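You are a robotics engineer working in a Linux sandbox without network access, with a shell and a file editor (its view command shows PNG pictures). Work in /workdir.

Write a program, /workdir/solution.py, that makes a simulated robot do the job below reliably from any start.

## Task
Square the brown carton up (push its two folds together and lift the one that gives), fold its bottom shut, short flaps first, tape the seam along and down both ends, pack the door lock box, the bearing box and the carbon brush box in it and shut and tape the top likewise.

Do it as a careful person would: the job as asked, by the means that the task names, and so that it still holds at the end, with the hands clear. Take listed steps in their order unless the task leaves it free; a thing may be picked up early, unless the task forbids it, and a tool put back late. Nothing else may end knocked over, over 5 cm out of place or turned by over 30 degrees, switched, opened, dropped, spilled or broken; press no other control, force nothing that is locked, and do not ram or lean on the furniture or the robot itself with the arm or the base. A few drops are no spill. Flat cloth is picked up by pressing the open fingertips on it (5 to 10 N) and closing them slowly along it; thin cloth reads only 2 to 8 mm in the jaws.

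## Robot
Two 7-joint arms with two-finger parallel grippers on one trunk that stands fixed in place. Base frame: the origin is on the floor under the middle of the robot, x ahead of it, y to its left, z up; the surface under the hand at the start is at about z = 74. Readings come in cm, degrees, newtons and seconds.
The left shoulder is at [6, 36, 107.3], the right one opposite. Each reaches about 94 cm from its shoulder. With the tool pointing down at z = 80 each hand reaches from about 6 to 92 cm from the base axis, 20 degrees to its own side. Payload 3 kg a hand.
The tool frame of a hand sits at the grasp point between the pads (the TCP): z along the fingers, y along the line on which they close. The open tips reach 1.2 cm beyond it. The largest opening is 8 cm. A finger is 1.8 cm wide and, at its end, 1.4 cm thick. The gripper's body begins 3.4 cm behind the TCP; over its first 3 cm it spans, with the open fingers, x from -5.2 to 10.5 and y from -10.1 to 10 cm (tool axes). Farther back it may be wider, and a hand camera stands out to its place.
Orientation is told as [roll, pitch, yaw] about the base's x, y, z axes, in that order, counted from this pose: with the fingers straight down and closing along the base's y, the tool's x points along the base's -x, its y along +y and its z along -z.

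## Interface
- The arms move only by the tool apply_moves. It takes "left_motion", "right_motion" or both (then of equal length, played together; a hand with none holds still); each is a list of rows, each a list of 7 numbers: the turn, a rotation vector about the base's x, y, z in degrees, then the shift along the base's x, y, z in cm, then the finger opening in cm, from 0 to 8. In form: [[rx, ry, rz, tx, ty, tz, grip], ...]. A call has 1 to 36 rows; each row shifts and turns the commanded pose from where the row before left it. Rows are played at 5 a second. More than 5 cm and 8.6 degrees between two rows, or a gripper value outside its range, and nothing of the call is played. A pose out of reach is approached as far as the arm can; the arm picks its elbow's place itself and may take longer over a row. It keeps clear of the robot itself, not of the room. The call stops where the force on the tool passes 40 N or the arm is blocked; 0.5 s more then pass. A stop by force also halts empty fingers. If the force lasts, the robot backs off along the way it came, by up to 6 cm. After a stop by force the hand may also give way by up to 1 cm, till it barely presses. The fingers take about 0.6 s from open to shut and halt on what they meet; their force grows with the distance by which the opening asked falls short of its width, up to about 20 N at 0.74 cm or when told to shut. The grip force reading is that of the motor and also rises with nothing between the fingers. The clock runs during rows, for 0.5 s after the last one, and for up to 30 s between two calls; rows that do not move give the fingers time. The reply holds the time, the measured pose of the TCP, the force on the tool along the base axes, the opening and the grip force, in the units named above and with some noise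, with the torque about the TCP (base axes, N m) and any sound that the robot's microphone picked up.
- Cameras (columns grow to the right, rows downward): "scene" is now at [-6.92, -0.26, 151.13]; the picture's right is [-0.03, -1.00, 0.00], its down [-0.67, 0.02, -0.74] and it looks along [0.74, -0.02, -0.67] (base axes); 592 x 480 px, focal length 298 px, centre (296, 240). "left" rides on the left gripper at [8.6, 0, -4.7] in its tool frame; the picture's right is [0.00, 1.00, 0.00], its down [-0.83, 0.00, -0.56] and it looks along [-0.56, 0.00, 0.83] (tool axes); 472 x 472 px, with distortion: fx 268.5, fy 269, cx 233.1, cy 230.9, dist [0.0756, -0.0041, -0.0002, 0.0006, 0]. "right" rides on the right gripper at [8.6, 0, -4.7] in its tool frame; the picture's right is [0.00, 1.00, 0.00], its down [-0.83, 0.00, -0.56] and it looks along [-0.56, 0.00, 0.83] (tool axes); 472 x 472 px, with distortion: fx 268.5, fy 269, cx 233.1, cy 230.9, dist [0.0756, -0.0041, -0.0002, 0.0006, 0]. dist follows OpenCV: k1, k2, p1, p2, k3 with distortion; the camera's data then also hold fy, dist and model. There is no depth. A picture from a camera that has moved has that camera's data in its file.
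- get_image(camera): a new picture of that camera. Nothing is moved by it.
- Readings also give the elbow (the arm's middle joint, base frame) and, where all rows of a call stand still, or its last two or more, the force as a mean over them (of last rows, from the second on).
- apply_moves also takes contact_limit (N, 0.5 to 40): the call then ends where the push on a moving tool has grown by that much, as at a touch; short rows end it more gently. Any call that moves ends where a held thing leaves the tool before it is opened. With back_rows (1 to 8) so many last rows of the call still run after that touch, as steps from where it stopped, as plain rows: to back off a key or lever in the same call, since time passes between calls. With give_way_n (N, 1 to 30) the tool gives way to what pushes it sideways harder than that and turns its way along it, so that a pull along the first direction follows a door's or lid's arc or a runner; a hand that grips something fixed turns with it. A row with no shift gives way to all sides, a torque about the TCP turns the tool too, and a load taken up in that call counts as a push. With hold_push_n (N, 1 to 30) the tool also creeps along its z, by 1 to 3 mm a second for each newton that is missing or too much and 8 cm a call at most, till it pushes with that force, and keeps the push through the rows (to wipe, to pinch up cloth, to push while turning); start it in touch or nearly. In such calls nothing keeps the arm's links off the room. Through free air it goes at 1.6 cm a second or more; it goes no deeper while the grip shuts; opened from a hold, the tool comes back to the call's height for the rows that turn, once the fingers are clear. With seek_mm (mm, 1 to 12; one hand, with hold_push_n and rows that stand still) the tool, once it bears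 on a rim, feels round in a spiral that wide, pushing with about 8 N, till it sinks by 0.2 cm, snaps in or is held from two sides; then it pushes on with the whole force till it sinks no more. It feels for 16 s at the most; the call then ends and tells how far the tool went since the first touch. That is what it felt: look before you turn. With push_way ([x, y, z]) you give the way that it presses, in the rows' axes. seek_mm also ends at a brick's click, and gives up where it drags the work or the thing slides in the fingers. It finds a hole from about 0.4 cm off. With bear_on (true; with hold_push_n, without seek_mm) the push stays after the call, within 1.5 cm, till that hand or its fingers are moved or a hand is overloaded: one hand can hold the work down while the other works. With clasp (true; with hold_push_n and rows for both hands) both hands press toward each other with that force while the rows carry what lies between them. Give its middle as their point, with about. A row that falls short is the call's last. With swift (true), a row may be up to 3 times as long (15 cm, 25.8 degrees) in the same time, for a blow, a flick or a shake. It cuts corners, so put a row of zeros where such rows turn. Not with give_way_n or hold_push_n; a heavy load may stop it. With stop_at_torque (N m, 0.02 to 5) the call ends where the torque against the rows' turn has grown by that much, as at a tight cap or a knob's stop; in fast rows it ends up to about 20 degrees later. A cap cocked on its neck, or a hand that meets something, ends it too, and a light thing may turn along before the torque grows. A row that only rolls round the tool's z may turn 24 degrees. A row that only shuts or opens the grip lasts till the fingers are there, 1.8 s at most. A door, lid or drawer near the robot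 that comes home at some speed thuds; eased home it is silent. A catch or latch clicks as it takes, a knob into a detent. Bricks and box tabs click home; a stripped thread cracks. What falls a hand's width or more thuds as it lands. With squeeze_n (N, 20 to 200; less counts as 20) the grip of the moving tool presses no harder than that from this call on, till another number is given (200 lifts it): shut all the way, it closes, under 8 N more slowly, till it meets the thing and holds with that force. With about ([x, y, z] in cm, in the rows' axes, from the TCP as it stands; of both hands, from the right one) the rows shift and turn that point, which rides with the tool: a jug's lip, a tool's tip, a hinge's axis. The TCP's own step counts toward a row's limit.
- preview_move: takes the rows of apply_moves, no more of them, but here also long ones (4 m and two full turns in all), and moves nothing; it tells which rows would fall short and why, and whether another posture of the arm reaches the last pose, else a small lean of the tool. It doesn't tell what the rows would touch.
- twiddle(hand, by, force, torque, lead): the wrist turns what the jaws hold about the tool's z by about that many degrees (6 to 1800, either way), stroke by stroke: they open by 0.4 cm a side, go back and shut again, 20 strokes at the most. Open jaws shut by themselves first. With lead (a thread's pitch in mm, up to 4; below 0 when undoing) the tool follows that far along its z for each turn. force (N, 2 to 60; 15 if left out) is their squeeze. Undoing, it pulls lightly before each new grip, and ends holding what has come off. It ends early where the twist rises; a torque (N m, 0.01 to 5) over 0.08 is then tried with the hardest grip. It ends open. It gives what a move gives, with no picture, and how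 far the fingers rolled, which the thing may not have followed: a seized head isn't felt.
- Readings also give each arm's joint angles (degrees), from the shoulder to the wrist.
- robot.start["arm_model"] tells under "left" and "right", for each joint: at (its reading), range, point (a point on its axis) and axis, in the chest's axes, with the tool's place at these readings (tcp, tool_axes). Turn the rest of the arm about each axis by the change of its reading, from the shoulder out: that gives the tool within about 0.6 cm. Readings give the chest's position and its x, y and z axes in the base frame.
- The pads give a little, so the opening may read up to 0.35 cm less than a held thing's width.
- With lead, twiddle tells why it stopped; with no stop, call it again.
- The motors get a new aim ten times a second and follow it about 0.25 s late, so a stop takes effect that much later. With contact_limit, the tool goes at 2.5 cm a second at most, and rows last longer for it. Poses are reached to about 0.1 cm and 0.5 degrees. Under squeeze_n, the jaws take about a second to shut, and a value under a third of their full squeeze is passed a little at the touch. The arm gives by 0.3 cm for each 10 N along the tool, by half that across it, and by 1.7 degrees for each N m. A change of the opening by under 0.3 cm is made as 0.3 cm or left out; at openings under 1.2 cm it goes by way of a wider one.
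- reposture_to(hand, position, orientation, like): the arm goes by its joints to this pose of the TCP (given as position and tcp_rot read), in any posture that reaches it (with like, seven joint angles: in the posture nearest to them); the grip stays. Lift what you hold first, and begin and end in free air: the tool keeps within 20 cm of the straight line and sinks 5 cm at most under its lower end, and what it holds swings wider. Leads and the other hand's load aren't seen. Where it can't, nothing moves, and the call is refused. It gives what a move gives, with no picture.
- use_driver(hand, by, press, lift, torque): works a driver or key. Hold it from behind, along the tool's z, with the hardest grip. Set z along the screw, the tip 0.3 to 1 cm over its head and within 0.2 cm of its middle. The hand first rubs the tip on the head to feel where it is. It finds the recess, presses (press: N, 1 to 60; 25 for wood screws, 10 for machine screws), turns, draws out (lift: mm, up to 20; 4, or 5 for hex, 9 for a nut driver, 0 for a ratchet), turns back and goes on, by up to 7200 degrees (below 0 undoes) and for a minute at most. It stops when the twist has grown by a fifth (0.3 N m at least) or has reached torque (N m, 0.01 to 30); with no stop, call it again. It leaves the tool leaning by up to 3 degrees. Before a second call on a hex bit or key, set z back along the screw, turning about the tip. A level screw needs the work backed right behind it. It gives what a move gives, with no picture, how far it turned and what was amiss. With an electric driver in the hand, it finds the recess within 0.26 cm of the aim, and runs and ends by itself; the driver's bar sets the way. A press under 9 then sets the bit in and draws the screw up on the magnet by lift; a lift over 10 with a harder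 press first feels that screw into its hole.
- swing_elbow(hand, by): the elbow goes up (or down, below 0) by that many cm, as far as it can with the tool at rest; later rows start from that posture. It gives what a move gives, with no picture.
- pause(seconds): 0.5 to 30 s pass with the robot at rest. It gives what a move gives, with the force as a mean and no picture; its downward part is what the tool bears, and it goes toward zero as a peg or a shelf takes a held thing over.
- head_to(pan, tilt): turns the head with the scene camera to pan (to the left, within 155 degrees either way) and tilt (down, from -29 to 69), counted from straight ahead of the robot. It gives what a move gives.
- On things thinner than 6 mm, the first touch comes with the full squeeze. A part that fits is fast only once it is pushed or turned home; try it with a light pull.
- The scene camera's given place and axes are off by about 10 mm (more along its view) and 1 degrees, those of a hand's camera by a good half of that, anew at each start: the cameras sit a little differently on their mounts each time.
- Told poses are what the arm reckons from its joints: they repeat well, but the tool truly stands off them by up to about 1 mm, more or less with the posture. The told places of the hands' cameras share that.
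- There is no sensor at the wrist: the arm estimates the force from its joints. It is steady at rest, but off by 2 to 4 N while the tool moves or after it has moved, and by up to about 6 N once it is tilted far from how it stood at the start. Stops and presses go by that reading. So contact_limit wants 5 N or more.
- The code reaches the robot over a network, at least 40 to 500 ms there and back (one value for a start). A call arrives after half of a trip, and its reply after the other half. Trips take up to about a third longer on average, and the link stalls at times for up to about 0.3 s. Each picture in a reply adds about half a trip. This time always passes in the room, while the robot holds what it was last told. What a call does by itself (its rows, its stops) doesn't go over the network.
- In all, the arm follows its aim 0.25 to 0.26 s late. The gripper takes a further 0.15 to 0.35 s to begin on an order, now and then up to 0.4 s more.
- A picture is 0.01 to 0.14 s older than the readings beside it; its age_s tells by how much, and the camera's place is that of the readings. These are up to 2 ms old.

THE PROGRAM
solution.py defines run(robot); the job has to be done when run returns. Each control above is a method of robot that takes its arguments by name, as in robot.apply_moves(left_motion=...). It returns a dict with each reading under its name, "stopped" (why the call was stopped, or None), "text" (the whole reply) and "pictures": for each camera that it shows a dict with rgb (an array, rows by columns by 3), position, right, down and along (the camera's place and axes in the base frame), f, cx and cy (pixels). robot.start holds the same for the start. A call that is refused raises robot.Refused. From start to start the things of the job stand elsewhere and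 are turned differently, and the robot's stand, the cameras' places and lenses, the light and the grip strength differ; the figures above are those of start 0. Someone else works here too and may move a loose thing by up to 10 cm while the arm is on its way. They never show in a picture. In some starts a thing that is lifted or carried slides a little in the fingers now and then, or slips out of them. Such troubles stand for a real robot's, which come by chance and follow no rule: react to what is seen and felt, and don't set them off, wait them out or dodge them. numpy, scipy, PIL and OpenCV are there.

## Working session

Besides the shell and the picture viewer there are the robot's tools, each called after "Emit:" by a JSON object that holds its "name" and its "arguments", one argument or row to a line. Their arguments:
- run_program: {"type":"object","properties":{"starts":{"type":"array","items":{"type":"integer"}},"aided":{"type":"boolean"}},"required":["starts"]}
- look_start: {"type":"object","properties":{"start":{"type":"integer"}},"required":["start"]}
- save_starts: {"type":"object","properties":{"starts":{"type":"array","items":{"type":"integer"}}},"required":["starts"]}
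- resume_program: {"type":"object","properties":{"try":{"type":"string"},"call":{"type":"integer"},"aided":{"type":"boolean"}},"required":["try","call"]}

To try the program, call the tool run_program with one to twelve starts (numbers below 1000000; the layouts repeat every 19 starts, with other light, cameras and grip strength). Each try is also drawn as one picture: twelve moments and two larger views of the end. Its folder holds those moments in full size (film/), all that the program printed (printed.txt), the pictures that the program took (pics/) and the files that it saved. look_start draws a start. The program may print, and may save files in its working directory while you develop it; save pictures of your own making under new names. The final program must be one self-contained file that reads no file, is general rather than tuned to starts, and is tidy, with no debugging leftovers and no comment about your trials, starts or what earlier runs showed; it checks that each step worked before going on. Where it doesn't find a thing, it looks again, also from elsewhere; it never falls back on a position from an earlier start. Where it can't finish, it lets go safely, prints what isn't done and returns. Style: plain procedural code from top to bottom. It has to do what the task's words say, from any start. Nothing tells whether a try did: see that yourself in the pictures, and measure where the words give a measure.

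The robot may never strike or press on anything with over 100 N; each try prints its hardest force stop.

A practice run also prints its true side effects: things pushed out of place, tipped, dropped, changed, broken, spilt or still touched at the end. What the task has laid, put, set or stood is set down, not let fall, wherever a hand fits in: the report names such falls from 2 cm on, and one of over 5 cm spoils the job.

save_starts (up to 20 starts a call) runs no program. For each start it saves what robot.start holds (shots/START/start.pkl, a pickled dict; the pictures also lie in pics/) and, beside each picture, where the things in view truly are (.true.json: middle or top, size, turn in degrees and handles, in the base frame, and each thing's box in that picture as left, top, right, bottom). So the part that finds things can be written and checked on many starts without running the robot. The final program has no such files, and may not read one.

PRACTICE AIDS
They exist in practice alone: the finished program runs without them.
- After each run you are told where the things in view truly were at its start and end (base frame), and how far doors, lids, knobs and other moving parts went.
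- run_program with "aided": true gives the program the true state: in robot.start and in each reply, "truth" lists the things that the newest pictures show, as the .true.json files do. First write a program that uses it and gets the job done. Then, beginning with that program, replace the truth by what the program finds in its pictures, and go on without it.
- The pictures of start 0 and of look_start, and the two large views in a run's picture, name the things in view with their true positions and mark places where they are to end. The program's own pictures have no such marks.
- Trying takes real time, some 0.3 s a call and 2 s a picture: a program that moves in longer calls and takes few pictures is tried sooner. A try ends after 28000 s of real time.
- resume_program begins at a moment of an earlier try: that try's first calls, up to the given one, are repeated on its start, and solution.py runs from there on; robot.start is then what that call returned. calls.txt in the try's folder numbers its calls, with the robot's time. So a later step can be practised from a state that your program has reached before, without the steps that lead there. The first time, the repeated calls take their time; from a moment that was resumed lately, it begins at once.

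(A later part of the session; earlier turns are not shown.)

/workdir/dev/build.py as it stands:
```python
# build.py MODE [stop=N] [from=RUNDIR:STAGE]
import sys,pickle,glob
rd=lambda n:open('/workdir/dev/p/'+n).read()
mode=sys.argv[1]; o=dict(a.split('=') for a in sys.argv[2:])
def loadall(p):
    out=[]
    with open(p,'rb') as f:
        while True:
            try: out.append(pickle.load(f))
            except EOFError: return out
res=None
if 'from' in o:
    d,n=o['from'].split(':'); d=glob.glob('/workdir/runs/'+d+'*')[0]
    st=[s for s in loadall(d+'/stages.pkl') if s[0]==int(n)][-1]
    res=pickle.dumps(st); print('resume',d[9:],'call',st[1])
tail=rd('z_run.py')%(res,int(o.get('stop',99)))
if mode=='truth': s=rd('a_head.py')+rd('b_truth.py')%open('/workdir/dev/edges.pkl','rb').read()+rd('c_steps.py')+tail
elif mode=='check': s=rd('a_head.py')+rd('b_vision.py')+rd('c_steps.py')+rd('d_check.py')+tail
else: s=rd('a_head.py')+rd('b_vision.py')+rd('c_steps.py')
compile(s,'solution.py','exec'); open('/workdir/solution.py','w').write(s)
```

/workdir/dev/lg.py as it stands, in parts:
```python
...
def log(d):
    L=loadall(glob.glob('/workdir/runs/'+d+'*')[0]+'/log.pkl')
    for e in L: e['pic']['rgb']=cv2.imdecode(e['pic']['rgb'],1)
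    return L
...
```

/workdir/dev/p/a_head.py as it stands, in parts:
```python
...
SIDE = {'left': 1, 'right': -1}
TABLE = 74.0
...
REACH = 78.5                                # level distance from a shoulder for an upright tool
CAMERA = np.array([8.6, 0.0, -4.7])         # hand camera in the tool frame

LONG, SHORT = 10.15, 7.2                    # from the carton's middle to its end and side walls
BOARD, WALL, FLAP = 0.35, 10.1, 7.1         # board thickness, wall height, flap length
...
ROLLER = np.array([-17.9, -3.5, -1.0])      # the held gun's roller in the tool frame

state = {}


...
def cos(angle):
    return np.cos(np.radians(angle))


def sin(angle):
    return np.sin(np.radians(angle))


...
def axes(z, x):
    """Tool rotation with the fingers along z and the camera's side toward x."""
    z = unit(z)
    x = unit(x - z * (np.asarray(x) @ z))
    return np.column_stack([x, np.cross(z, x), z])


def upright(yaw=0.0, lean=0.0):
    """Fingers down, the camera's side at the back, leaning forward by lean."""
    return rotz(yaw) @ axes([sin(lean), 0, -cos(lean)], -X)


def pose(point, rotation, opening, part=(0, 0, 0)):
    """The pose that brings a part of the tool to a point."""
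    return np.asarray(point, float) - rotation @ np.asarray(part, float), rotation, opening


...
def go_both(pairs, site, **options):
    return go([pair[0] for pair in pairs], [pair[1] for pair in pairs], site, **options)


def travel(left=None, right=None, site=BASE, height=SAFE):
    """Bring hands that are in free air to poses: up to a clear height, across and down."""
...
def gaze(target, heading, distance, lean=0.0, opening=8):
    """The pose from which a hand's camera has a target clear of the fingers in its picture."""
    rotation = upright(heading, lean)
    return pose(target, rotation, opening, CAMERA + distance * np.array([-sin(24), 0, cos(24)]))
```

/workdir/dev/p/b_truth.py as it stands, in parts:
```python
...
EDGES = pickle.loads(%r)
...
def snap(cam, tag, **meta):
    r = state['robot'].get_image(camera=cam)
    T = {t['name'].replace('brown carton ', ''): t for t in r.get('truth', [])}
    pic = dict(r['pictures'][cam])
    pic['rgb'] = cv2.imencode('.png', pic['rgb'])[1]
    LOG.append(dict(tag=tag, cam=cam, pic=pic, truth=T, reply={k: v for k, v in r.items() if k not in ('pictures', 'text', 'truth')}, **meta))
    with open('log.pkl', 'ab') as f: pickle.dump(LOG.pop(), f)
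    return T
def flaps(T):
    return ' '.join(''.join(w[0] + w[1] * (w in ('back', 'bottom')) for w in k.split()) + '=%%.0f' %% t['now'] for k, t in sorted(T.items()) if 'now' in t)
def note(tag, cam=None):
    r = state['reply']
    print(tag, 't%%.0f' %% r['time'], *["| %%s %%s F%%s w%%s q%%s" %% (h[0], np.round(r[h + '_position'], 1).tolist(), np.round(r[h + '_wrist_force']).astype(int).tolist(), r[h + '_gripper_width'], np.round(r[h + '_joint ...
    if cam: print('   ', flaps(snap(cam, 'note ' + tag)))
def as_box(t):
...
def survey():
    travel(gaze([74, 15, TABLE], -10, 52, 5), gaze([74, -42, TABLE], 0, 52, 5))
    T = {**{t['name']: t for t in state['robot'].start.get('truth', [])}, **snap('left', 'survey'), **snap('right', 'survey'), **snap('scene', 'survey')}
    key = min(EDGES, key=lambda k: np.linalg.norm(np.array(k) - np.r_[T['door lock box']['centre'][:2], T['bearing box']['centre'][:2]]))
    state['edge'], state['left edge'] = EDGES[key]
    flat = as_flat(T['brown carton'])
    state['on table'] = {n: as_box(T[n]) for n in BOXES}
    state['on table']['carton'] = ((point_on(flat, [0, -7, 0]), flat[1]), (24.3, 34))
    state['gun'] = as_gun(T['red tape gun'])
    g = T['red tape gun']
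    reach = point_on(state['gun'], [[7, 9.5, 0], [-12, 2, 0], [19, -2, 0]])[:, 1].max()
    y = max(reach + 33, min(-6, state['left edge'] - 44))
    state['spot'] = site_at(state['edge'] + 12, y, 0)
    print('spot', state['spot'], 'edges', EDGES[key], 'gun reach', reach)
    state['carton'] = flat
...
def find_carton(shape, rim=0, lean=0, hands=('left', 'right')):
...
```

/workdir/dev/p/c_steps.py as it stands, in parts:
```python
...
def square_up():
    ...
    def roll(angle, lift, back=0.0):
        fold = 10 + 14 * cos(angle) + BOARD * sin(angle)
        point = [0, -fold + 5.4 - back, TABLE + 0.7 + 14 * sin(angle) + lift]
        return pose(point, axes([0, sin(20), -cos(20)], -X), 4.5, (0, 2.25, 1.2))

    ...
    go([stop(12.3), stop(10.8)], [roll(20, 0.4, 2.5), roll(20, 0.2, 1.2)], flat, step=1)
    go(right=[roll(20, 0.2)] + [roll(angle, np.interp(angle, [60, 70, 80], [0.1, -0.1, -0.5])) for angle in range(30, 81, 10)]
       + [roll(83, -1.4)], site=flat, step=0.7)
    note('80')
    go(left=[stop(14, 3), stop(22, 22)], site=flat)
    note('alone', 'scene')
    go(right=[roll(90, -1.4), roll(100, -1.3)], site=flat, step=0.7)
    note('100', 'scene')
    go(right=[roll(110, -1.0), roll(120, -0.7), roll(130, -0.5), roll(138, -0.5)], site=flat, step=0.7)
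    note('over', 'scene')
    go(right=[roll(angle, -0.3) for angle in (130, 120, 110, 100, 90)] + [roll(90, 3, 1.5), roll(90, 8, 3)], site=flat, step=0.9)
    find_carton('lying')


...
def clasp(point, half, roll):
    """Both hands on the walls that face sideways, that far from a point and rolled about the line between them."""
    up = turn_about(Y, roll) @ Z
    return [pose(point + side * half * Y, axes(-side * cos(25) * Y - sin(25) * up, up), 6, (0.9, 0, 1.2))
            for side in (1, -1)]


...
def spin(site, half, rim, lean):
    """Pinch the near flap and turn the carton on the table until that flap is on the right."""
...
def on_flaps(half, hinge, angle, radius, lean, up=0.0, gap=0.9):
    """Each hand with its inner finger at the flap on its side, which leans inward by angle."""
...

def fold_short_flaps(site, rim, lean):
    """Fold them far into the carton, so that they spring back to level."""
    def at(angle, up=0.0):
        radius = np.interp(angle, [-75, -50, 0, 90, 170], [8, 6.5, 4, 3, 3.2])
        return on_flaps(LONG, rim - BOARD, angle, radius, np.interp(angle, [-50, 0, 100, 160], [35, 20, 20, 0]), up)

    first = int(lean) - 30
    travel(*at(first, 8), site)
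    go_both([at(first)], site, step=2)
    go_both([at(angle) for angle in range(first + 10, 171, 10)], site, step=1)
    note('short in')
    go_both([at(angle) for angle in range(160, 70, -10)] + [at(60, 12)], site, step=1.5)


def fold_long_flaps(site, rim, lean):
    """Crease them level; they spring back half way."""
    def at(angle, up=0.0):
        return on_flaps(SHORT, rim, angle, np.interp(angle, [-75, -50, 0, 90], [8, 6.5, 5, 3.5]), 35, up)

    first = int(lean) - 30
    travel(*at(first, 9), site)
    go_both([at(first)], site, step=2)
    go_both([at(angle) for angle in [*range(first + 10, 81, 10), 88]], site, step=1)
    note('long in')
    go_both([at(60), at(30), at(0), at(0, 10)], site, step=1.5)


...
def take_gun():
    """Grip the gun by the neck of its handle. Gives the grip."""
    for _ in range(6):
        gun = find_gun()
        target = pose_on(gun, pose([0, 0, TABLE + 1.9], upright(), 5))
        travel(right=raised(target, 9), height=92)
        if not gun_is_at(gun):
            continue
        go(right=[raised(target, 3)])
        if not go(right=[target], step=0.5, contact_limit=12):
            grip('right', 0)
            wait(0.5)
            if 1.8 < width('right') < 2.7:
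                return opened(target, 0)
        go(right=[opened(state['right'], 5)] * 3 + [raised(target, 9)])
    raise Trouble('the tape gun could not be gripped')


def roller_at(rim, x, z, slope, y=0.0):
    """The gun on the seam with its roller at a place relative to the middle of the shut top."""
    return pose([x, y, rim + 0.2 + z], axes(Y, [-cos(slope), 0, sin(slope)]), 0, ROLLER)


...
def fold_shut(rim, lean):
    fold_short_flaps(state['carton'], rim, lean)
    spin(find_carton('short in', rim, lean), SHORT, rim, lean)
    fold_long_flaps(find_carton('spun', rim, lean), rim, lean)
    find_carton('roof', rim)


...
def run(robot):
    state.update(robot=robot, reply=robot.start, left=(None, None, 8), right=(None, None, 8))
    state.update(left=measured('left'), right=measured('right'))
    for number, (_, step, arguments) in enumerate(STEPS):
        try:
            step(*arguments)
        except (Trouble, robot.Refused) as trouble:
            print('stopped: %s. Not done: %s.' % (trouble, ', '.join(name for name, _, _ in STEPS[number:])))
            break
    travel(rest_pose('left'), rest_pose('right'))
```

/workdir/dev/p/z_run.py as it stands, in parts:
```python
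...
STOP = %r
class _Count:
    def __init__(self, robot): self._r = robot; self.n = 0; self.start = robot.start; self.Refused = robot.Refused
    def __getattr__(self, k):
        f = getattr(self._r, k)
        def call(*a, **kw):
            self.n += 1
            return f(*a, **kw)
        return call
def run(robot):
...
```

```bash
cd /workdir; ls runs/033_start13 runs/033_start13/film; cat runs/033_start13/printed.txt | cut -c1-260 | tail -60
```

```text
runs/033_start13:
calls.txt
film
film.png
log.pkl
pics
printed.txt
solution.py
stages.pkl

runs/033_start13/film:
00_0s.png
01_20s.png
02_44s.png
03_68s.png
04_96s.png
05_123s.png
06_168s.png
07_216s.png
08_276s.png
09_349s.png
10_437s.png
11_498s.png
alone t120 | l [65.4, 23.3, 97.5] F[2, 1, 3] w0.0 q[-40, 26, 44, 113, 40, 55, 63] | r [64.4, -8.2, 88.9] F[-3, -6, 24] w4.82 q[4, 29, 20, 112, 18, 33, 9] 
    babof=0 batf=0 baw=94 fbof=0 ftf=0 lbof=0 ltf=0 lw=86 rbof=-0
100 t123 | l [65.5, 23.3, 97.5] F[2, 1, 3] w0.0 q[-40, 26, 44, 113, 40, 55, 63] | r [64.5, -3.9, 88.4] F[2, 0, 15] w4.68 q[9, 32, 19, 108, 15, 33, 14] 
    babof=0 batf=0 baw=74 fbof=0 ftf=0 lbof=0 ltf=0 lw=106 rbof=-0 rw=106
over t127 | l [65.4, 23.3, 97.5] F[3, 1, 2] w0.0 q[-40, 26, 44, 113, 40, 55, 63] | r [64.9, 3.8, 85.1] F[-2, -8, 21] w4.52 q[18, 41, 16, 98, 11, 32, 22] 
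    babof=0 batf=0 baw=45 fbof=0 ftf=0 lbof=0 ltf=0 lw=135 rbof=-0 rtf=-0 rw=135
   elbow left [-28.4, -15.9, 45.9, 123.3, 21.8, 59.9, -47.2] [6.1, 29.31, 139.29] 140.4
== lying t140 [64.6  2.2 81.3] moved [0.  1.2] yaw -2.0 babof=0 batf=0 baw=98 fbof=0 lbof=0 ltf=0 lw=82 rbof=-0 rtf=-0 rw=82 q [-28, -16, 46, 123, 22, 60, -47] [3, -10, 20, 123, 12, 57, -38]
# 4 stand it bottom up call 68 t 140.4
clasped t150 | l [65.2, 14.1, 83.8] F[1, 12, 2] w5.99 q[-25, 44, 35, 115, 92, 46, -29] | r [64.4, -9.5, 83.8] F[3, -14, 3] w6.02 q[0, 37, 14, 117, 111, 55, -31] 
tipped t156 | l [66.4, 13.4, 91.8] F[2, 13, 1] w6.01 q[-15, 43, 24, 96, 55, 75, 91] | r [66.4, -10.3, 91.6] F[2, -11, -1] w5.99 q[0, 41, 9, 95, 66, 80, 88] 
   elbow left [6.0, -13.5, 13.6, 115.5, 10.6, 68.3, -38.6] [6.21, 33.99, 139.91] 169.2
== open t169 [63.8  1.5 86.1] moved [-0.1  0. ] yaw 0.0 babof=0 baw=90 fbof=0 lbof=0 ltf=0 lw=90 rbof=-0 rtf=-0 rw=90 q [6, -14, 14, 116, 11, 68, -39] [2, -12, 20, 114, 12, 68, -36]
# 5 fold the bottom shut call 80 t 169.2
short in t179 | l [63.8, 14.7, 88.5] F[0, -3, 2] w7.99 q[22, 25, -2, 113, 2, 41, 19] | r [63.8, -11.6, 88.5] F[1, 4, 4] w7.99 q[21, 27, 2, 110, -1, 43, 23] 
== short in t186 [63.8  1.5 86.1] moved [ 0. -0.] yaw 1.0 babof=0 baw=92 fbof=0 lbof=86 ltf=0 lw=88 rbof=87 rtf=-0 rw=88 q [11, -14, 9, 116, 10, 68, -38] [9, -12, 14, 114, 10, 67, -35]
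== spun t204 [64.1  1.5 86.1] moved [0.2 0.1] yaw 0.0 babof=0 batf=0 baw=93 fbof=-0 ftf=0 lbof=86 lw=87 rbof=87 rw=87 q [12, -14, 8, 116, 9, 68, -38] [52, -13, -26, 114, 0, 67, -28]
long in t212 | l [64.1, 9.3, 90.4] F[0, 2, 9] w7.99 q[11, 26, 9, 113, 50, 40, -20] | r [64.2, -6.2, 90.4] F[4, -1, 8] w7.99 q[44, 30, -25, 109, 67, 50, -25] 
== roof t219 [64.1  1.5 86.1] moved [ 0.  -0.1] yaw 0.0 babof=41 batf=-0 baw=92 fbof=40 ftf=1 lbof=88 lw=88 rbof=88 rw=88 q [11, -13, 8, 116, 10, 68, -38] [54, -13, -27, 114, 0, 67, -28]
# 6 tape the bottom call 102 t 218.6
straddled t226 | l [57.5, 1.4, 92.8] F[0, 1, 20] w6.79 q[7, 20, 28, 123, -87, 28, 108] | r [54.2, -12.4, 120.8] F[1, -1, 1] w7.99 q[54, -13, -27, 114, 0, 67, -28] 
== shut t228 [64.1  1.5 86.1] moved [0.  0.1] yaw 0.0 babof=90 batf=0 baw=92 fbof=90 ftf=0 lbof=90 ltf=0 lw=88 rbof=90 rtf=-0 rw=88 q [7, 20, 28, 123, -87, 28, 108] [53, -12, -26, 114, 0, 66, -28]
gun up t246 | l [57.5, 1.4, 92.8] F[0, 1, 20] w6.85 q[7, 20, 28, 123, -87, 28, 108] | r [64.2, -22.4, 114.7] F[4, -4, -3] w2.18 q[23, 17, -34, 112, 92, 104, 24] 
    babof=90 batf=0 baw=92 fbof=90 ftf=1 lbof=90 ltf=0 lw=88 rbof=90 rw=88
far wall t252 | l [57.5, 1.4, 92.8] F[-1, 1, 21] w6.86 q[7, 20, 28, 123, -87, 28, 108] | r [75.1, 2.6, 104.8] F[8, -4, -5] w2.2 q[32, 46, -23, 80, 112, 86, 46] rip
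    babof=90 batf=0 baw=92 fbof=90 ftf=1 lbof=90 ltf=0 lw=88 rbof=90 rw=88
third t260 | l [57.5, 1.4, 92.8] F[-1, 1, 20] w6.86 q[7, 20, 28, 123, -87, 28, 108] | r [62.6, 2.7, 109.9] F[5, -4, 3] w2.21 q[41, 21, -24, 110, 108, 81, 24] rip, rip, rip, rip
    babof=90 batf=0 baw=92 fbof=90 ftf=1 lbof=90 ltf=0 lw=88 rbof=90 rw=88
beside t268 | l [63.1, 7.7, 92.8] F[-1, 3, 20] w7.99 q[-53, 84, 81, 115, -54, 40, -48] | r [62.6, 2.7, 109.9] F[4, -3, 4] w2.2 q[40, 21, -24, 110, 108, 81, 25] 
corner t277 | l [63.1, 7.7, 92.8] F[-1, 3, 20] w7.99 q[-53, 84, 80, 115, -54, 39, -48] | r [39.4, 2.7, 104.1] F[4, -3, -3] w2.2 q[47, -4, -15, 150, 117, 72, -25] rip, rip, rip, rip
    babof=90 batf=0 baw=92 fbof=90 lbof=90 lw=88 rbof=90 rtf=-0 rw=88
near wall t280 | l [63.1, 7.7, 92.8] F[-1, 2, 20] w7.99 q[-53, 84, 80, 115, -54, 39, -48] | r [40.2, 2.7, 98.2] F[-3, -4, -1] w2.21 q[46, 7, -15, 148, 119, 79, -31] rip
cut t282 | l [63.1, 7.7, 92.8] F[-1, 2, 20] w7.99 q[-53, 84, 80, 115, -54, 39, -48] | r [42.7, 2.7, 100.3] F[-1, -3, -4] w2.23 q[44, 6, -16, 145, 117, 78, -18] 
   elbow left [-111.1, 18.5, 138.0, 115.9, -7.3, 67.5, -25.4] [9.62, 41.89, 139.18] 303.4
== shut t303 [64.1  1.6 86.1] moved [-0.   0.1] yaw -1.0 babof=90 batf=1 baw=92 fbof=90 ftf=0 lbof=90 lw=88 rbof=90 rw=88 q [-111, 18, 138, 116, -7, 68, -25] [44, -12, -18, 114, 2, 66, -30]
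# 7 turn the carton over call 139 t 303.4
clasped t312 | l [64.7, 10.4, 86.0] F[1, 10, 2] w6.01 q[-129, -44, 138, 121, 130, 85, -27] | r [64.3, -7.2, 85.9] F[4, -12, 4] w6.01 q[36, 37, -22, 120, 126, 71, -33] 
tipped t318 | l [66.0, 10.3, 91.8] F[2, 10, 0] w6.01 q[-137, -48, 135, 98, 95, 100, 75] | r [65.9, -7.3, 91.7] F[1, -9, 0] w5.99 q[30, 41, -24, 97, 84, 87, 77] 
   elbow left [-33.9, -14.5, 50.5, 121.4, 21.3, 59.8, -47.5] [7.19, 29.09, 139.2] 331.4
== on end t331 [66.   1.4 84.4] moved [ 0.1 -0. ] yaw -1.602261346271007 babof=90 batf=1 baw=92 fbof=90 ftf=0 lbof=90 ltf=0 lw=88 rbof=90 rtf=0 rw=88 q [-34, -14, 50, 121, 21, 60, -48] [40, -7, -16, 120, 5, 57, -33]
clasped t341 | l [65.5, 10.2, 85.5] F[-1, 14, 4] w5.96 q[-26, 47, 40, 115, 102, 46, -56] | r [65.4, -7.5, 85.6] F[3, -14, 6] w6.06 q[34, 39, -21, 119, 131, 75, -44] 
tipped t347 | l [65.0, 10.2, 91.8] F[0, 12, 0] w6.02 q[-16, 38, 30, 105, 59, 61, 71] | r [65.4, -7.5, 91.6] F[3, -11, 0] w5.99 q[30, 38, -23, 102, 85, 81, 66] 
   elbow left [-8.6, -13.4, 27.6, 124.3, 15.4, 59.0, -43.3] [6.39, 32.22, 139.7] 361.4
== upright t361 [64.   1.4 79.2] moved [ 0.1 -0.1] yaw 0.0 babof=90 batf=1 baw=92 fbof=90 ftf=0 lbof=90 ltf=0 lw=88 rbof=90 rtf=0 rw=88 q [-9, -13, 28, 124, 15, 59, -43] [38, -10, -13, 123, 4, 56, -32]
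# 8 bend the top flaps out call 163 t 361.4
== long out t376 [64.  -0.1 79.2] moved [ 0.  -1.5] yaw 0.0 babof=90 batf=-49 baw=92 fbof=90 ftf=-50 lbof=90 ltf=0 lw=88 rbof=90 rtf=0 rw=88 q [-7, -13, 26, 124, 15, 59, -43] [38, -11, -13, 123, 4, 56, -32]
== long out spun t395 [64.2  1.6 79.2] moved [0.4 0.1] yaw -2.0 babof=90 batf=-48 baw=92 fbof=90 ftf=-50 lbof=90 ltf=0 lw=88 rbof=90 rtf=-0 rw=88 q [-8, -14, 27, 125, 15, 58, -43] [60, -12, -33, 123, -2, 56, -28]
== open t410 [64.2  1.5 79.2] moved [-0. -0.] yaw -3.0 babof=90 batf=-48 baw=92 fbof=90 ftf=-50 lbof=90 ltf=-50 lw=88 rbof=90 rtf=-49 rw=88 q [-8, -13, 27, 124, 15, 58, -43] [59, -11, -33, 122, 0, 57, -29]
# 9 pack the boxes call 185 t 410.0
door lock box [58.9, 44.3, 76.0] 0.0 0
packed? [('door lock box', [64.9, 1.5, 76.4], -2.0, 0), ('bearing box', [64.0, 33.6, 75.0], 0.0, 0), ('carbon brush box', [55.9, 34.5, 75.3], -90.0, 0)] (array([64.2 ,  1.55,  0.  ]), -3.0)
bearing box [64.0, 33.6, 75.0] 0.0 0
packed? [('door lock box', [64.9, 1.5, 76.4], -2.0, 0), ('bearing box', [64.9, 1.5, 79.4], -3.0, 0), ('carbon brush box', [55.9, 34.5, 75.3], -90.0, 0)] (array([64.2 ,  1.55,  0.  ]), -3.0)
carbon brush box [55.9, 34.5, 75.3] -90.0 0
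packed? [('door lock box', [64.9, 1.5, 76.4], -2.0, 0), ('bearing box', [64.9, 1.5, 79.4], -3.0, 0), ('carbon brush box', [65.0, 1.4, 81.7], -3.0, 0)] (array([64.2 ,  1.55,  0.  ]), -3.0)
== open t487 [64.2  1.5 79.2] moved [-0.  0.] yaw -3.0 babof=90 batf=-49 baw=92 fbof=90 ftf=-50 lbof=90 ltf=-50 lw=88 rbof=90 rtf=-49 rw=88 q [-1, -12, 20, 124, 13, 58, -42] [57, -11, -31, 122, 0, 57, -29]
# 10 fold the top shut call 228 t 486.9
NOT DONE: fold the top shut - stopped in row 21 (left hand): the force on the tool passed its limit at 48 N (the readings are from after the stop); the commanded pose is now the measured one | line ['fold_shut:727', 'fold_short_flaps:630', 'go_both:177', 'go:1
trouble t497 | l [65.4, 14.8, 86.5] F[1, 3, 4] w7.99 q[4, 29, 13, 114, 30, 35, -12] | r [63.8, -11.7, 85.8] F[0, 0, 3] w7.99 q[57, 36, -39, 112, 58, 46, -16] 
    babof=90 batf=-48 baw=92 fbof=90 ftf=-50 lbof=90 ltf=-39 lw=88 rbof=90 rtf=37 rw=88
```

View /workdir/start0/pics/000_scene.png

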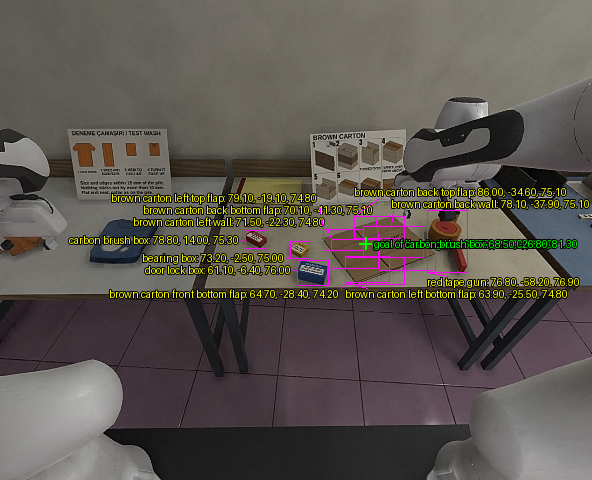

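```bash
cd /workdir/dev; python3 lg.py 3 1 'gun up,far wall,third,corner,carton shut' 033_start13; cat ../runs/033_start13/calls.txt | sed -n 100,140p | cut -c1-220
```

```text
100 218.6 s apply_moves
101 218.7 s get_image
102 219.0 s get_image
103 222.2 s apply_moves
104 226.2 s apply_moves
105 227.5 s apply_moves
106 227.7 s get_image
107 230.8 s apply_moves
108 231.0 s get_image
109 233.1 s apply_moves
110 233.3 s get_image
111 234.6 s apply_moves
112 236.5 s apply_moves
113 238.1 s apply_moves
114 239.3 s pause
115 240.6 s apply_moves
116 246.2 s apply_moves
117 246.4 s get_image
118 250.3 s apply_moves
119 252.2 s apply_moves
120 252.3 s get_image
121 260.3 s apply_moves
122 260.5 s get_image
123 266.2 s apply_moves
124 268.0 s apply_moves
125 275.9 s apply_moves
126 276.8 s apply_moves
127 276.9 s get_image
128 280.5 s apply_moves
129 282.2 s apply_moves
130 283.7 s apply_moves
131 285.9 s apply_moves
132 287.8 s apply_moves
133 293.7 s apply_moves
134 295.1 s apply_moves
135 297.8 s apply_moves
136 301.6 s apply_moves
137 303.4 s swing_elbow
138 303.6 s get_image
139 303.8 s get_image
140 308.8 s apply_moves
```

View /tmp/m.png

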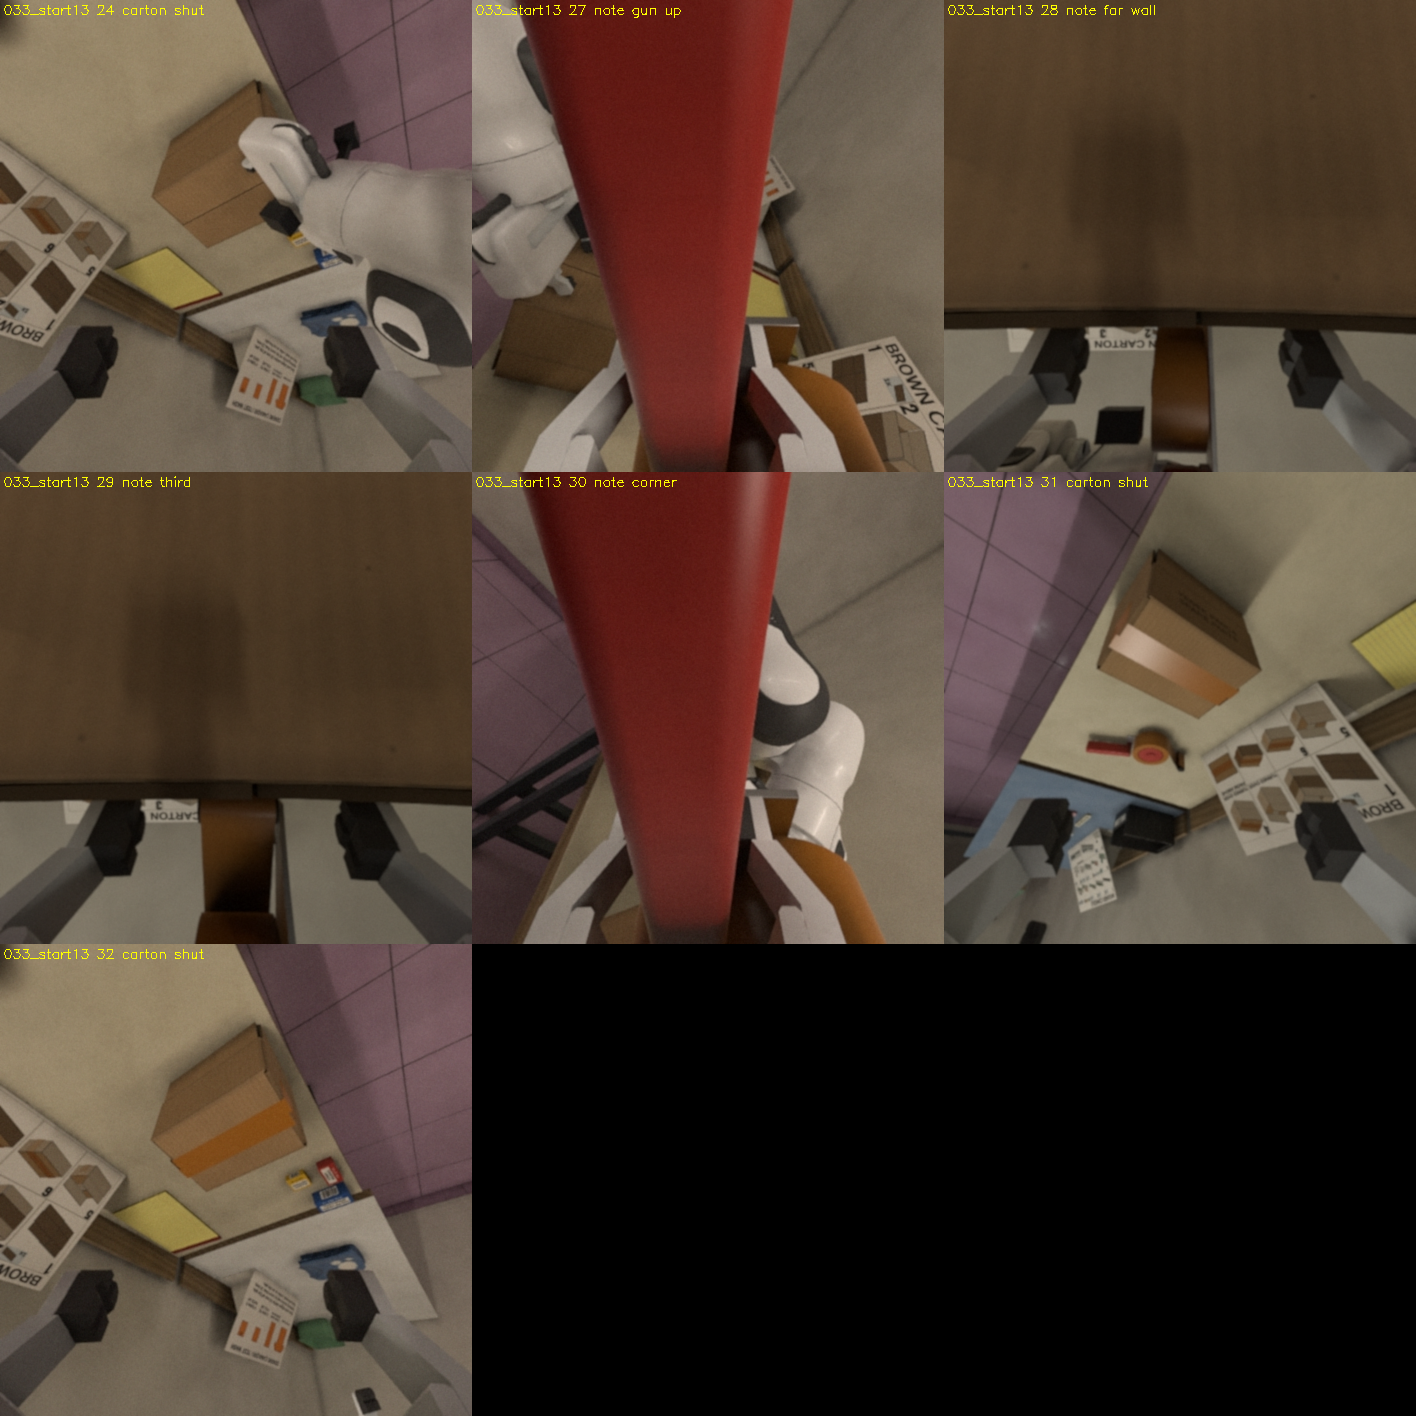

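```bash
cd /workdir/dev; python3 -c "
from lg import *
L=log('033_start13')
for e in L:
    if 'gun' in e['tag'] or e['tag'] in('note third','note corner','note far wall'):
        print(e['tag'],e['truth'].get('red tape gun'),list(e['reply'].keys()), [k for k in e['truth']])
print({k:v for k,v in L[32]['truth'].items() if 'tape' in k})
print(L[32]['truth'].keys())
print({k:v for k,v in L[32]['pic'].items() if k!='rgb'})
"
```

```text
gun None ['stopped', 'taken'] ['brown carton', 'door lock box', 'inside', 'bearing box', 'carbon brush box', 'left bottom flap', 'front bottom flap', 'left wall', 'back bottom flap', 'back wall', 'right bottom flap', 'left top flap', 'front top flap', 'right wall', 'back top flap', 'right top flap']
gun near {'name': 'red tape gun', 'centre': [78.4, -40.1, 76.9], 'size': [30.7, 12.5, 5.8], 'yaw': 24.0, 'tilt': 0, 'foot_top_z': [74.0, 79.8], 'handles': [[70.6, -45.4, 76.9]]} ['stopped', 'taken'] ['brown carton', 'door lock box', 'inside', 'bearing box', 'carbon brush box', 'left bottom flap', 'front bottom flap', 'left wall', 'back bottom flap', 'red tape gun', 'back wall', 'right bottom flap', 'left top flap', 'right wall', 'back top flap', 'right top flap']
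note gun up {'name': 'red tape gun', 'centre': [67.5, -23.5, 112.5], 'size': [30.7, 12.5, 5.8], 'yaw': 1.0, 'tilt': 90, 'foot_top_z': [96.1, 128.9], 'handles': [[61.4, -23.6, 119.8]]} ['stopped', 'taken'] ['brown carton', 'door lock box', 'inside', 'bearing box', 'carbon brush box', 'left bottom flap', 'red tape gun', 'front bottom flap', 'left wall', 'back bottom flap', 'back wall', 'right bottom flap', 'left top flap', 'front top flap', 'right wall', 'back top flap']
note far wall {'name': 'red tape gun', 'centre': [77.7, 1.4, 101.6], 'size': [30.7, 12.5, 5.8], 'yaw': 1.0, 'tilt': 90, 'foot_top_z': [85.3, 118.0], 'handles': [[74.0, 1.4, 110.4]]} ['stopped', 'taken'] ['brown carton', 'door lock box', 'inside', 'bearing box', 'carbon brush box', 'left bottom flap', 'red tape gun', 'front bottom flap', 'left wall', 'back bottom flap', 'back wall', 'right bottom flap', 'left top flap', 'front top flap', 'right wall', 'back top flap']
note third {'name': 'red tape gun', 'centre': [65.8, 1.5, 107.5], 'size': [30.7, 12.5, 5.8], 'yaw': 0.0, 'tilt': 90, 'foot_top_z': [90.9, 124.0], 'handles': [[60.1, 1.5, 115.1]]} ['stopped', 'taken'] ['brown carton', 'door lock box', 'inside', 'bearing box', 'carbon brush box', 'left bottom flap', 'red tape gun', 'front bottom flap', 'left wall', 'back bottom flap', 'back wall', 'right bottom flap', 'left top flap', 'front top flap', 'right wall', 'back top flap']
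note corner {'name': 'red tape gun', 'centre': [43.4, 1.5, 103.5], 'size': [30.7, 12.5, 5.8], 'yaw': 0.0, 'tilt': 90, 'foot_top_z': [89.4, 117.5], 'handles': [[34.8, 1.6, 107.5]]} ['stopped', 'taken'] ['brown carton', 'door lock box', 'inside', 'bearing box', 'carbon brush box', 'back bottom flap', 'red tape gun', 'back wall', 'left bottom flap', 'front bottom flap', 'right bottom flap', 'left wall', 'right wall', 'back top flap', 'right top flap']
{}
dict_keys(['brown carton', 'door lock box', 'inside', 'bearing box', 'carbon brush box', 'front bottom flap', 'back bottom flap', 'left bottom flap', 'back wall', 'right bottom flap', 'left wall', 'right wall', 'front top flap', 'back top flap'])
{'position': array([ 48.8 , -20.19, 123.58]), 'right': array([-8.189e-01,  5.740e-01, -2.000e-04]), 'down': array([0.3956, 0.5647, 0.7243]), 'along': array([ 0.4159,  0.593 , -0.6895]), 'f': 268.5, 'cx': 233.1, 'cy': 230.9, 'fy': 269.0, 'dist': array([ 0.0756, -0.0041, -0.0002,  0.0006,  0.    ]), 'model': 'radial', 'age_s': 0.028}
```

View /workdir/runs/033_start13/film.png

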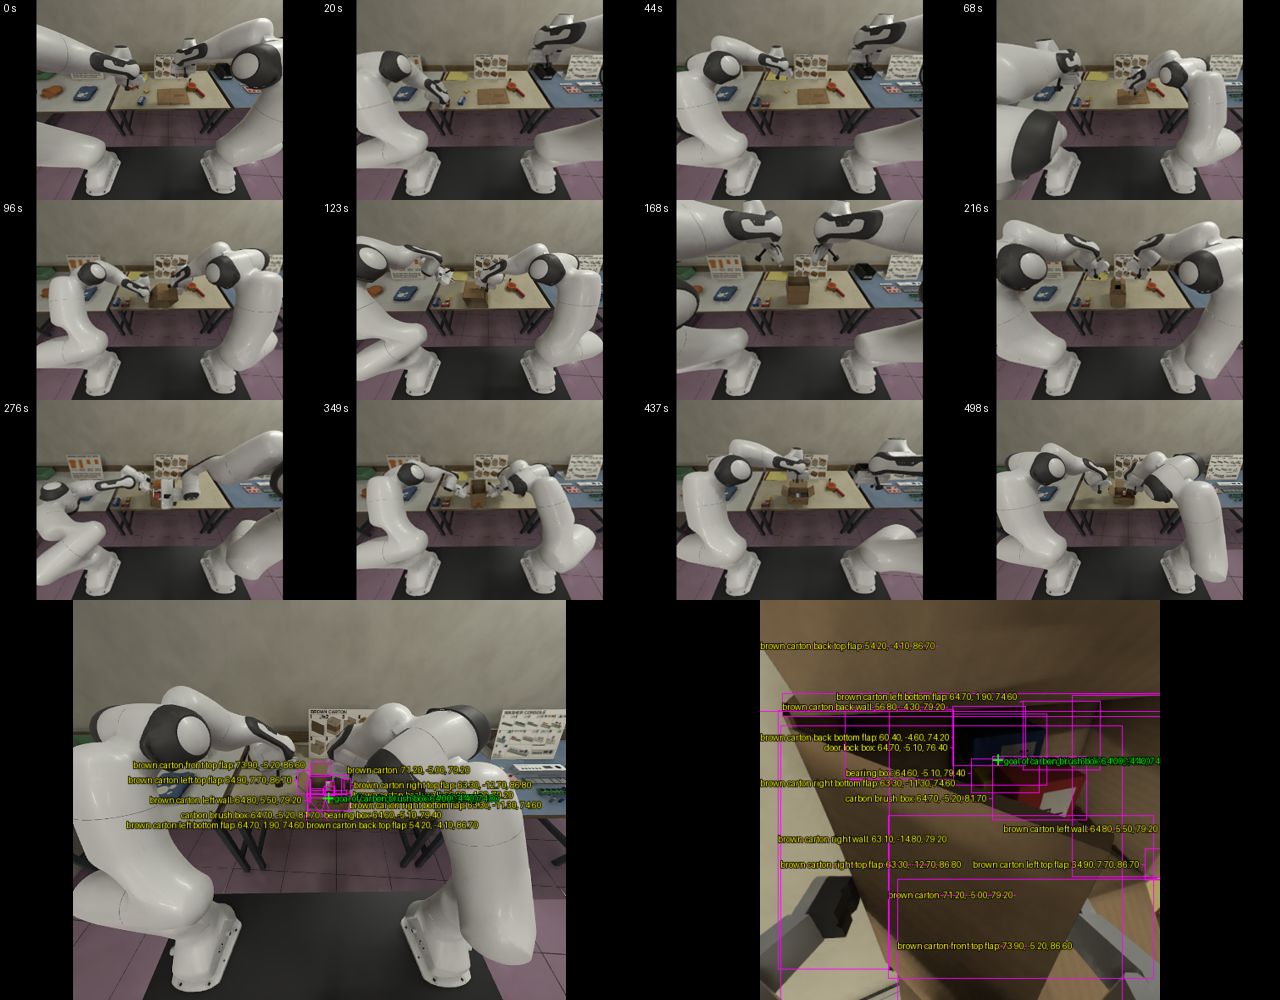

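```bash
cd /workdir/dev; python3 -c "
from lg import *
L=log('033_start0')
for e in L:
    if 'gun' in e['tag'] or e['tag'] in('note third','note corner','note far wall'):
        g=e['truth'].get('red tape gun')
        if g: print(e['tag'],g['centre'],g['handles'],g['yaw'],g['tilt'])
"; grep -n "gun\|far wall\|third\|corner" ../runs/033_start0/printed.txt | cut -c1-250; sed -n 1,200p s1.py | grep -n -i "gun" | head -30
```

```text
gun [76.8, -58.2, 76.9] [[67.3, -58.1, 76.9]] -11.0 0
gun near [76.8, -58.2, 76.9] [[67.3, -58.1, 76.9]] -11.0 0
note gun up [72.0, -39.1, 112.5] [[65.9, -41.1, 119.5]] 24.0 101
note far wall [82.6, -14.3, 101.7] [[78.9, -16.3, 110.2]] 45.0 103
note third [70.7, -13.9, 107.4] [[65.2, -16.0, 114.9]] 27.0 102
note corner [48.0, -14.0, 103.9] [[39.3, -14.7, 107.7]] 5.0 93
2:spot (array([ 68.5, -15. ,   0. ]), 0.0) edges (56.5, 29.0) gun reach -51.21689689806696
36:gun (array([ 72.99343766, -59.20669217,   0.        ]), -11.0) 0
37:gun up t242 | l [62.4, -15.1, 92.9] F[-1, 0, 16] w6.81 q[46, 38, -2, 93, -58, 30, 90] | r [68.7, -38.9, 114.7] F[1, 1, -6] w2.21 q[-44, 30, 26, 92, 69, 100, 30] 
39:far wall t248 | l [62.4, -15.1, 92.9] F[-1, 1, 17] w6.83 q[46, 37, -2, 93, -58, 30, 90] | r [80.1, -14.1, 104.8] F[6, 2, -6] w2.23 q[-18, 52, 30, 74, 71, 75, 49] 
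41:third t256 | l [62.4, -15.1, 92.9] F[-1, 1, 17] w6.83 q[46, 38, -2, 93, -58, 30, 90] | r [67.5, -13.8, 110.0] F[2, 3, 1] w2.21 q[-29, 26, 36, 108, 82, 76, 26] 
44:corner t272 | l [68.1, -8.8, 92.8] F[-2, 3, 21] w8.0 q[-23, 83, 77, 89, -48, 37, -47] | r [44.1, -13.4, 104.5] F[-7, 4, 10] w2.21 q[-33, -7, 36, 152, 95, 91, -22] 
39:def gunR(el,yaw=0):
41:def gun(p,el,yaw=0): return at(p,gunR(el,yaw),ROLLER,0)
42:def take_gun(h,a):
45:    path(right=[(g+Z*3,R,0)],step=1);path(right=[(g+Z*28,R,0)]);st('gun')
```

```bash
cd /workdir/dev; python3 - <<'E'
import re
s=open('p/c_steps.py').read()
s=s.replace("roll(130, -0.5), roll(138, -0.5)]","roll(128, -0.5), roll(134, -0.5)]")
s=s.replace('''def fold_short_flaps(site, rim, lean):
    """Fold them far into the carton, so that they spring back to level."""
    def at(angle, up=0.0):
        radius = np.interp(angle, [-75, -50, 0, 90, 170], [8, 6.5, 4, 3, 3.2])
        return on_flaps(LONG, rim - BOARD, angle, radius, np.interp(angle, [-50, 0, 100, 160], [35, 20, 20, 0]), up)

    first = int(lean) - 30
    travel(*at(first, 8), site)
    go_both([at(first)], site, step=2)
    go_both([at(angle) for angle in range(first + 10, 171, 10)], site, step=1)
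''','''def raise_flaps(site, half, hinge):
    """Reach under the two flared flaps at the sides and bend them in until they spring back to upright."""
    def at(angle, radius=4.3, up=0.0):
        return clasp(Z * (hinge + radius * cos(angle) + up), half + 0.2 - radius * sin(angle), 0)

    travel(*at(-85, 9, 10), site)
    go_both([at(-85, 9), at(-75, 6)], site, step=2)
    go_both([at(angle) for angle in range(-65, 46, 10)], site, step=1)
    note('raised')
    go_both([at(20), at(-10), at(-40, 6), at(-40, 6, 10)], site, step=1.5)


def fold_short_flaps(site, rim):
    """Fold them far into the carton, so that they spring back to level."""
    def at(angle, up=0.0):
        radius = np.interp(angle, [-50, 0, 90, 170], [6.5, 4, 3, 3.2])
        return on_flaps(LONG, rim - BOARD, angle, radius, np.interp(angle, [-50, 0, 100, 160], [35, 20, 20, 0]), up)

    travel(*at(-30, 8), site)
    go_both([at(-30)], site, step=2)
    go_both([at(angle) for angle in range(-20, 171, 10)], site, step=1)
''')
s=s.replace('''def fold_long_flaps(site, rim, lean):''','''def fold_long_flaps(site, rim):''')
s=s.replace('''np.interp(angle, [-75, -50, 0, 90], [8, 6.5, 5, 3.5]), 35, up)

    first = int(lean) - 30
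    travel(*at(first, 9), site)
    go_both([at(first)], site, step=2)
    go_both([at(angle) for angle in [*range(first + 10, 81, 10), 88]], site, step=1)''','''np.interp(angle, [-50, 0, 90], [6.5, 5, 3.5]), 35, up)

    travel(*at(-30, 9), site)
    go_both([at(-30)], site, step=2)
    go_both([at(angle) for angle in [*range(-20, 81, 10), 88]], site, step=1)''')
s=s.replace('''    fold_short_flaps(state['carton'], rim, lean)
    spin(find_carton('short in', rim, lean), SHORT, rim, lean)
    fold_long_flaps(find_carton('spun', rim, lean), rim, lean)
''','''    if lean:
        raise_flaps(state['carton'], LONG, rim - BOARD)
        find_carton('short up', rim, lean)
    fold_short_flaps(state['carton'], rim)
    spin(find_carton('short in', rim, lean), SHORT, rim, -lean)
    find_carton('spun', rim, lean)
    if lean:
        raise_flaps(state['carton'], SHORT, rim)
        find_carton('spun', rim, 0)
    fold_long_flaps(state['carton'], rim)
''')
s=s.replace("pose([0, 0, TABLE + 1.9], upright(), 5))","pose([0, 0, TABLE + 1.9], upright(0, GUN_LEAN - 1), 5))")
s=s.replace('''    return pose([x, y, rim + 0.2 + z], axes(Y, [-cos(slope), 0, sin(slope)]), 0, ROLLER)''','''    point, rotation, _ = pose([x, y, rim + 0.2 + z], axes(Y, [-cos(slope), 0, sin(slope)]), 0, ROLLER)
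    return point, rotation @ upright().T @ upright(0, GUN_LEAN), 0''')
open('p/c_steps.py','w').write(s)
s=open('p/a_head.py').read()
s=s.replace("\nstate = {}","GUN_LEAN = 12.0                             # lean of the hand at which the gun's handle rests against it\n\nstate = {}",1).replace("tool frame\n\nGUN","tool frame\nGUN")
open('p/a_head.py','w').write(s)
s=open('p/z_run.py').read()
s=s.replace('''            return f(*a, **kw)
''','''            r = f(*a, **kw)
            if k != 'get_image' and 'time' in r:
                with open('debug.txt', 'a') as d: d.write('      c%%d %%s t%%.1f %%s %%s %%s\\n' %% (self.n, k[:5], r['time'], ' '.join("| %%s %%s F%%s w%%s" %% (h[0], np.round(r[h + '_position'], 1).tolist(), np.round(r[h + '_wrist_force']).astype(int).tolist(), r[h + '_gripper_width']) for h in SIDE), r.get('heard') or '', r['stopped'] or ''))
            return r
''')
s=s.replace("class _Count:","""_print = print
def print(*a):
    with open('debug.txt', 'a') as d: _print(*a, file=d)
    if str(a[0]).startswith(('NOT DONE', 'ALL DONE', 'the ', 'CHECK')): _print(*a)
class _Count:""")
s=s.replace("        except (Trouble, robot.Refused) as trouble:\n            print('NOT DONE:', name, '-', trouble,","        except Exception as trouble:\n            print('NOT DONE:', name, '-', repr(trouble)[:200],")
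open('p/z_run.py','w').write(s)
s=open('p/b_truth.py').read()
s=s.replace("reply={k: v for k, v in r.items() if","reply={k: v for k, v in state['reply'].items() if")
s=s.replace("    if cam: print('   ', flaps(snap(cam, 'note ' + tag)))","""    if cam:
        T = snap(cam, 'note ' + tag); g = T.get('red tape gun')
        print('   ', flaps(T), (g['centre'], g['handles'], g['tilt']) if g else '')""")
s=s.replace("""    key = min(EDGES""","""    if 'red tape gun' not in T:
        travel(right=gaze([74, -60, TABLE], -20, 40, 5)); T.update(snap('right', 'survey'))
    key = min(EDGES""")
open('p/b_truth.py','w').write(s)
E
grep -n "def spin" -A6 p/c_steps.py; grep -n "spin(" p/c_steps.py; python3 lay.py 2>/dev/null | head -30
```

```text
285:def spin(site, half, rim, lean):
286-    """Pinch the near flap and turn the carton on the table until that flap is on the right."""
287-    def pinch(opening, back=0.0):
288-        along = Z * cos(lean) - X * sin(lean)
289-        return pose(-X * half + Z * rim + along * (5.5 + back), axes(-along, Y), opening)
290-
291-    goal = (state['spot'][0], state['spot'][1] + 90)
285:def spin(site, half, rim, lean):
437:    spin(find_carton('short in', rim, lean), SHORT, rim, -lean)
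470:    spin(find_carton('long out', TOP_RIM), LONG, TOP_RIM - BOARD, 0)
0 ((72.6, -25.1), -67.0) | ((61.1, -6.4), 73.0) ((73.2, -2.5), 52.0) ((78.8, 14.0), 53.0) ['70', '77', '76'] | ((76.8, -58.2), -11.0)
```

```bash
cd /workdir/dev; python3 build.py truth
```

```text
(no output)
```

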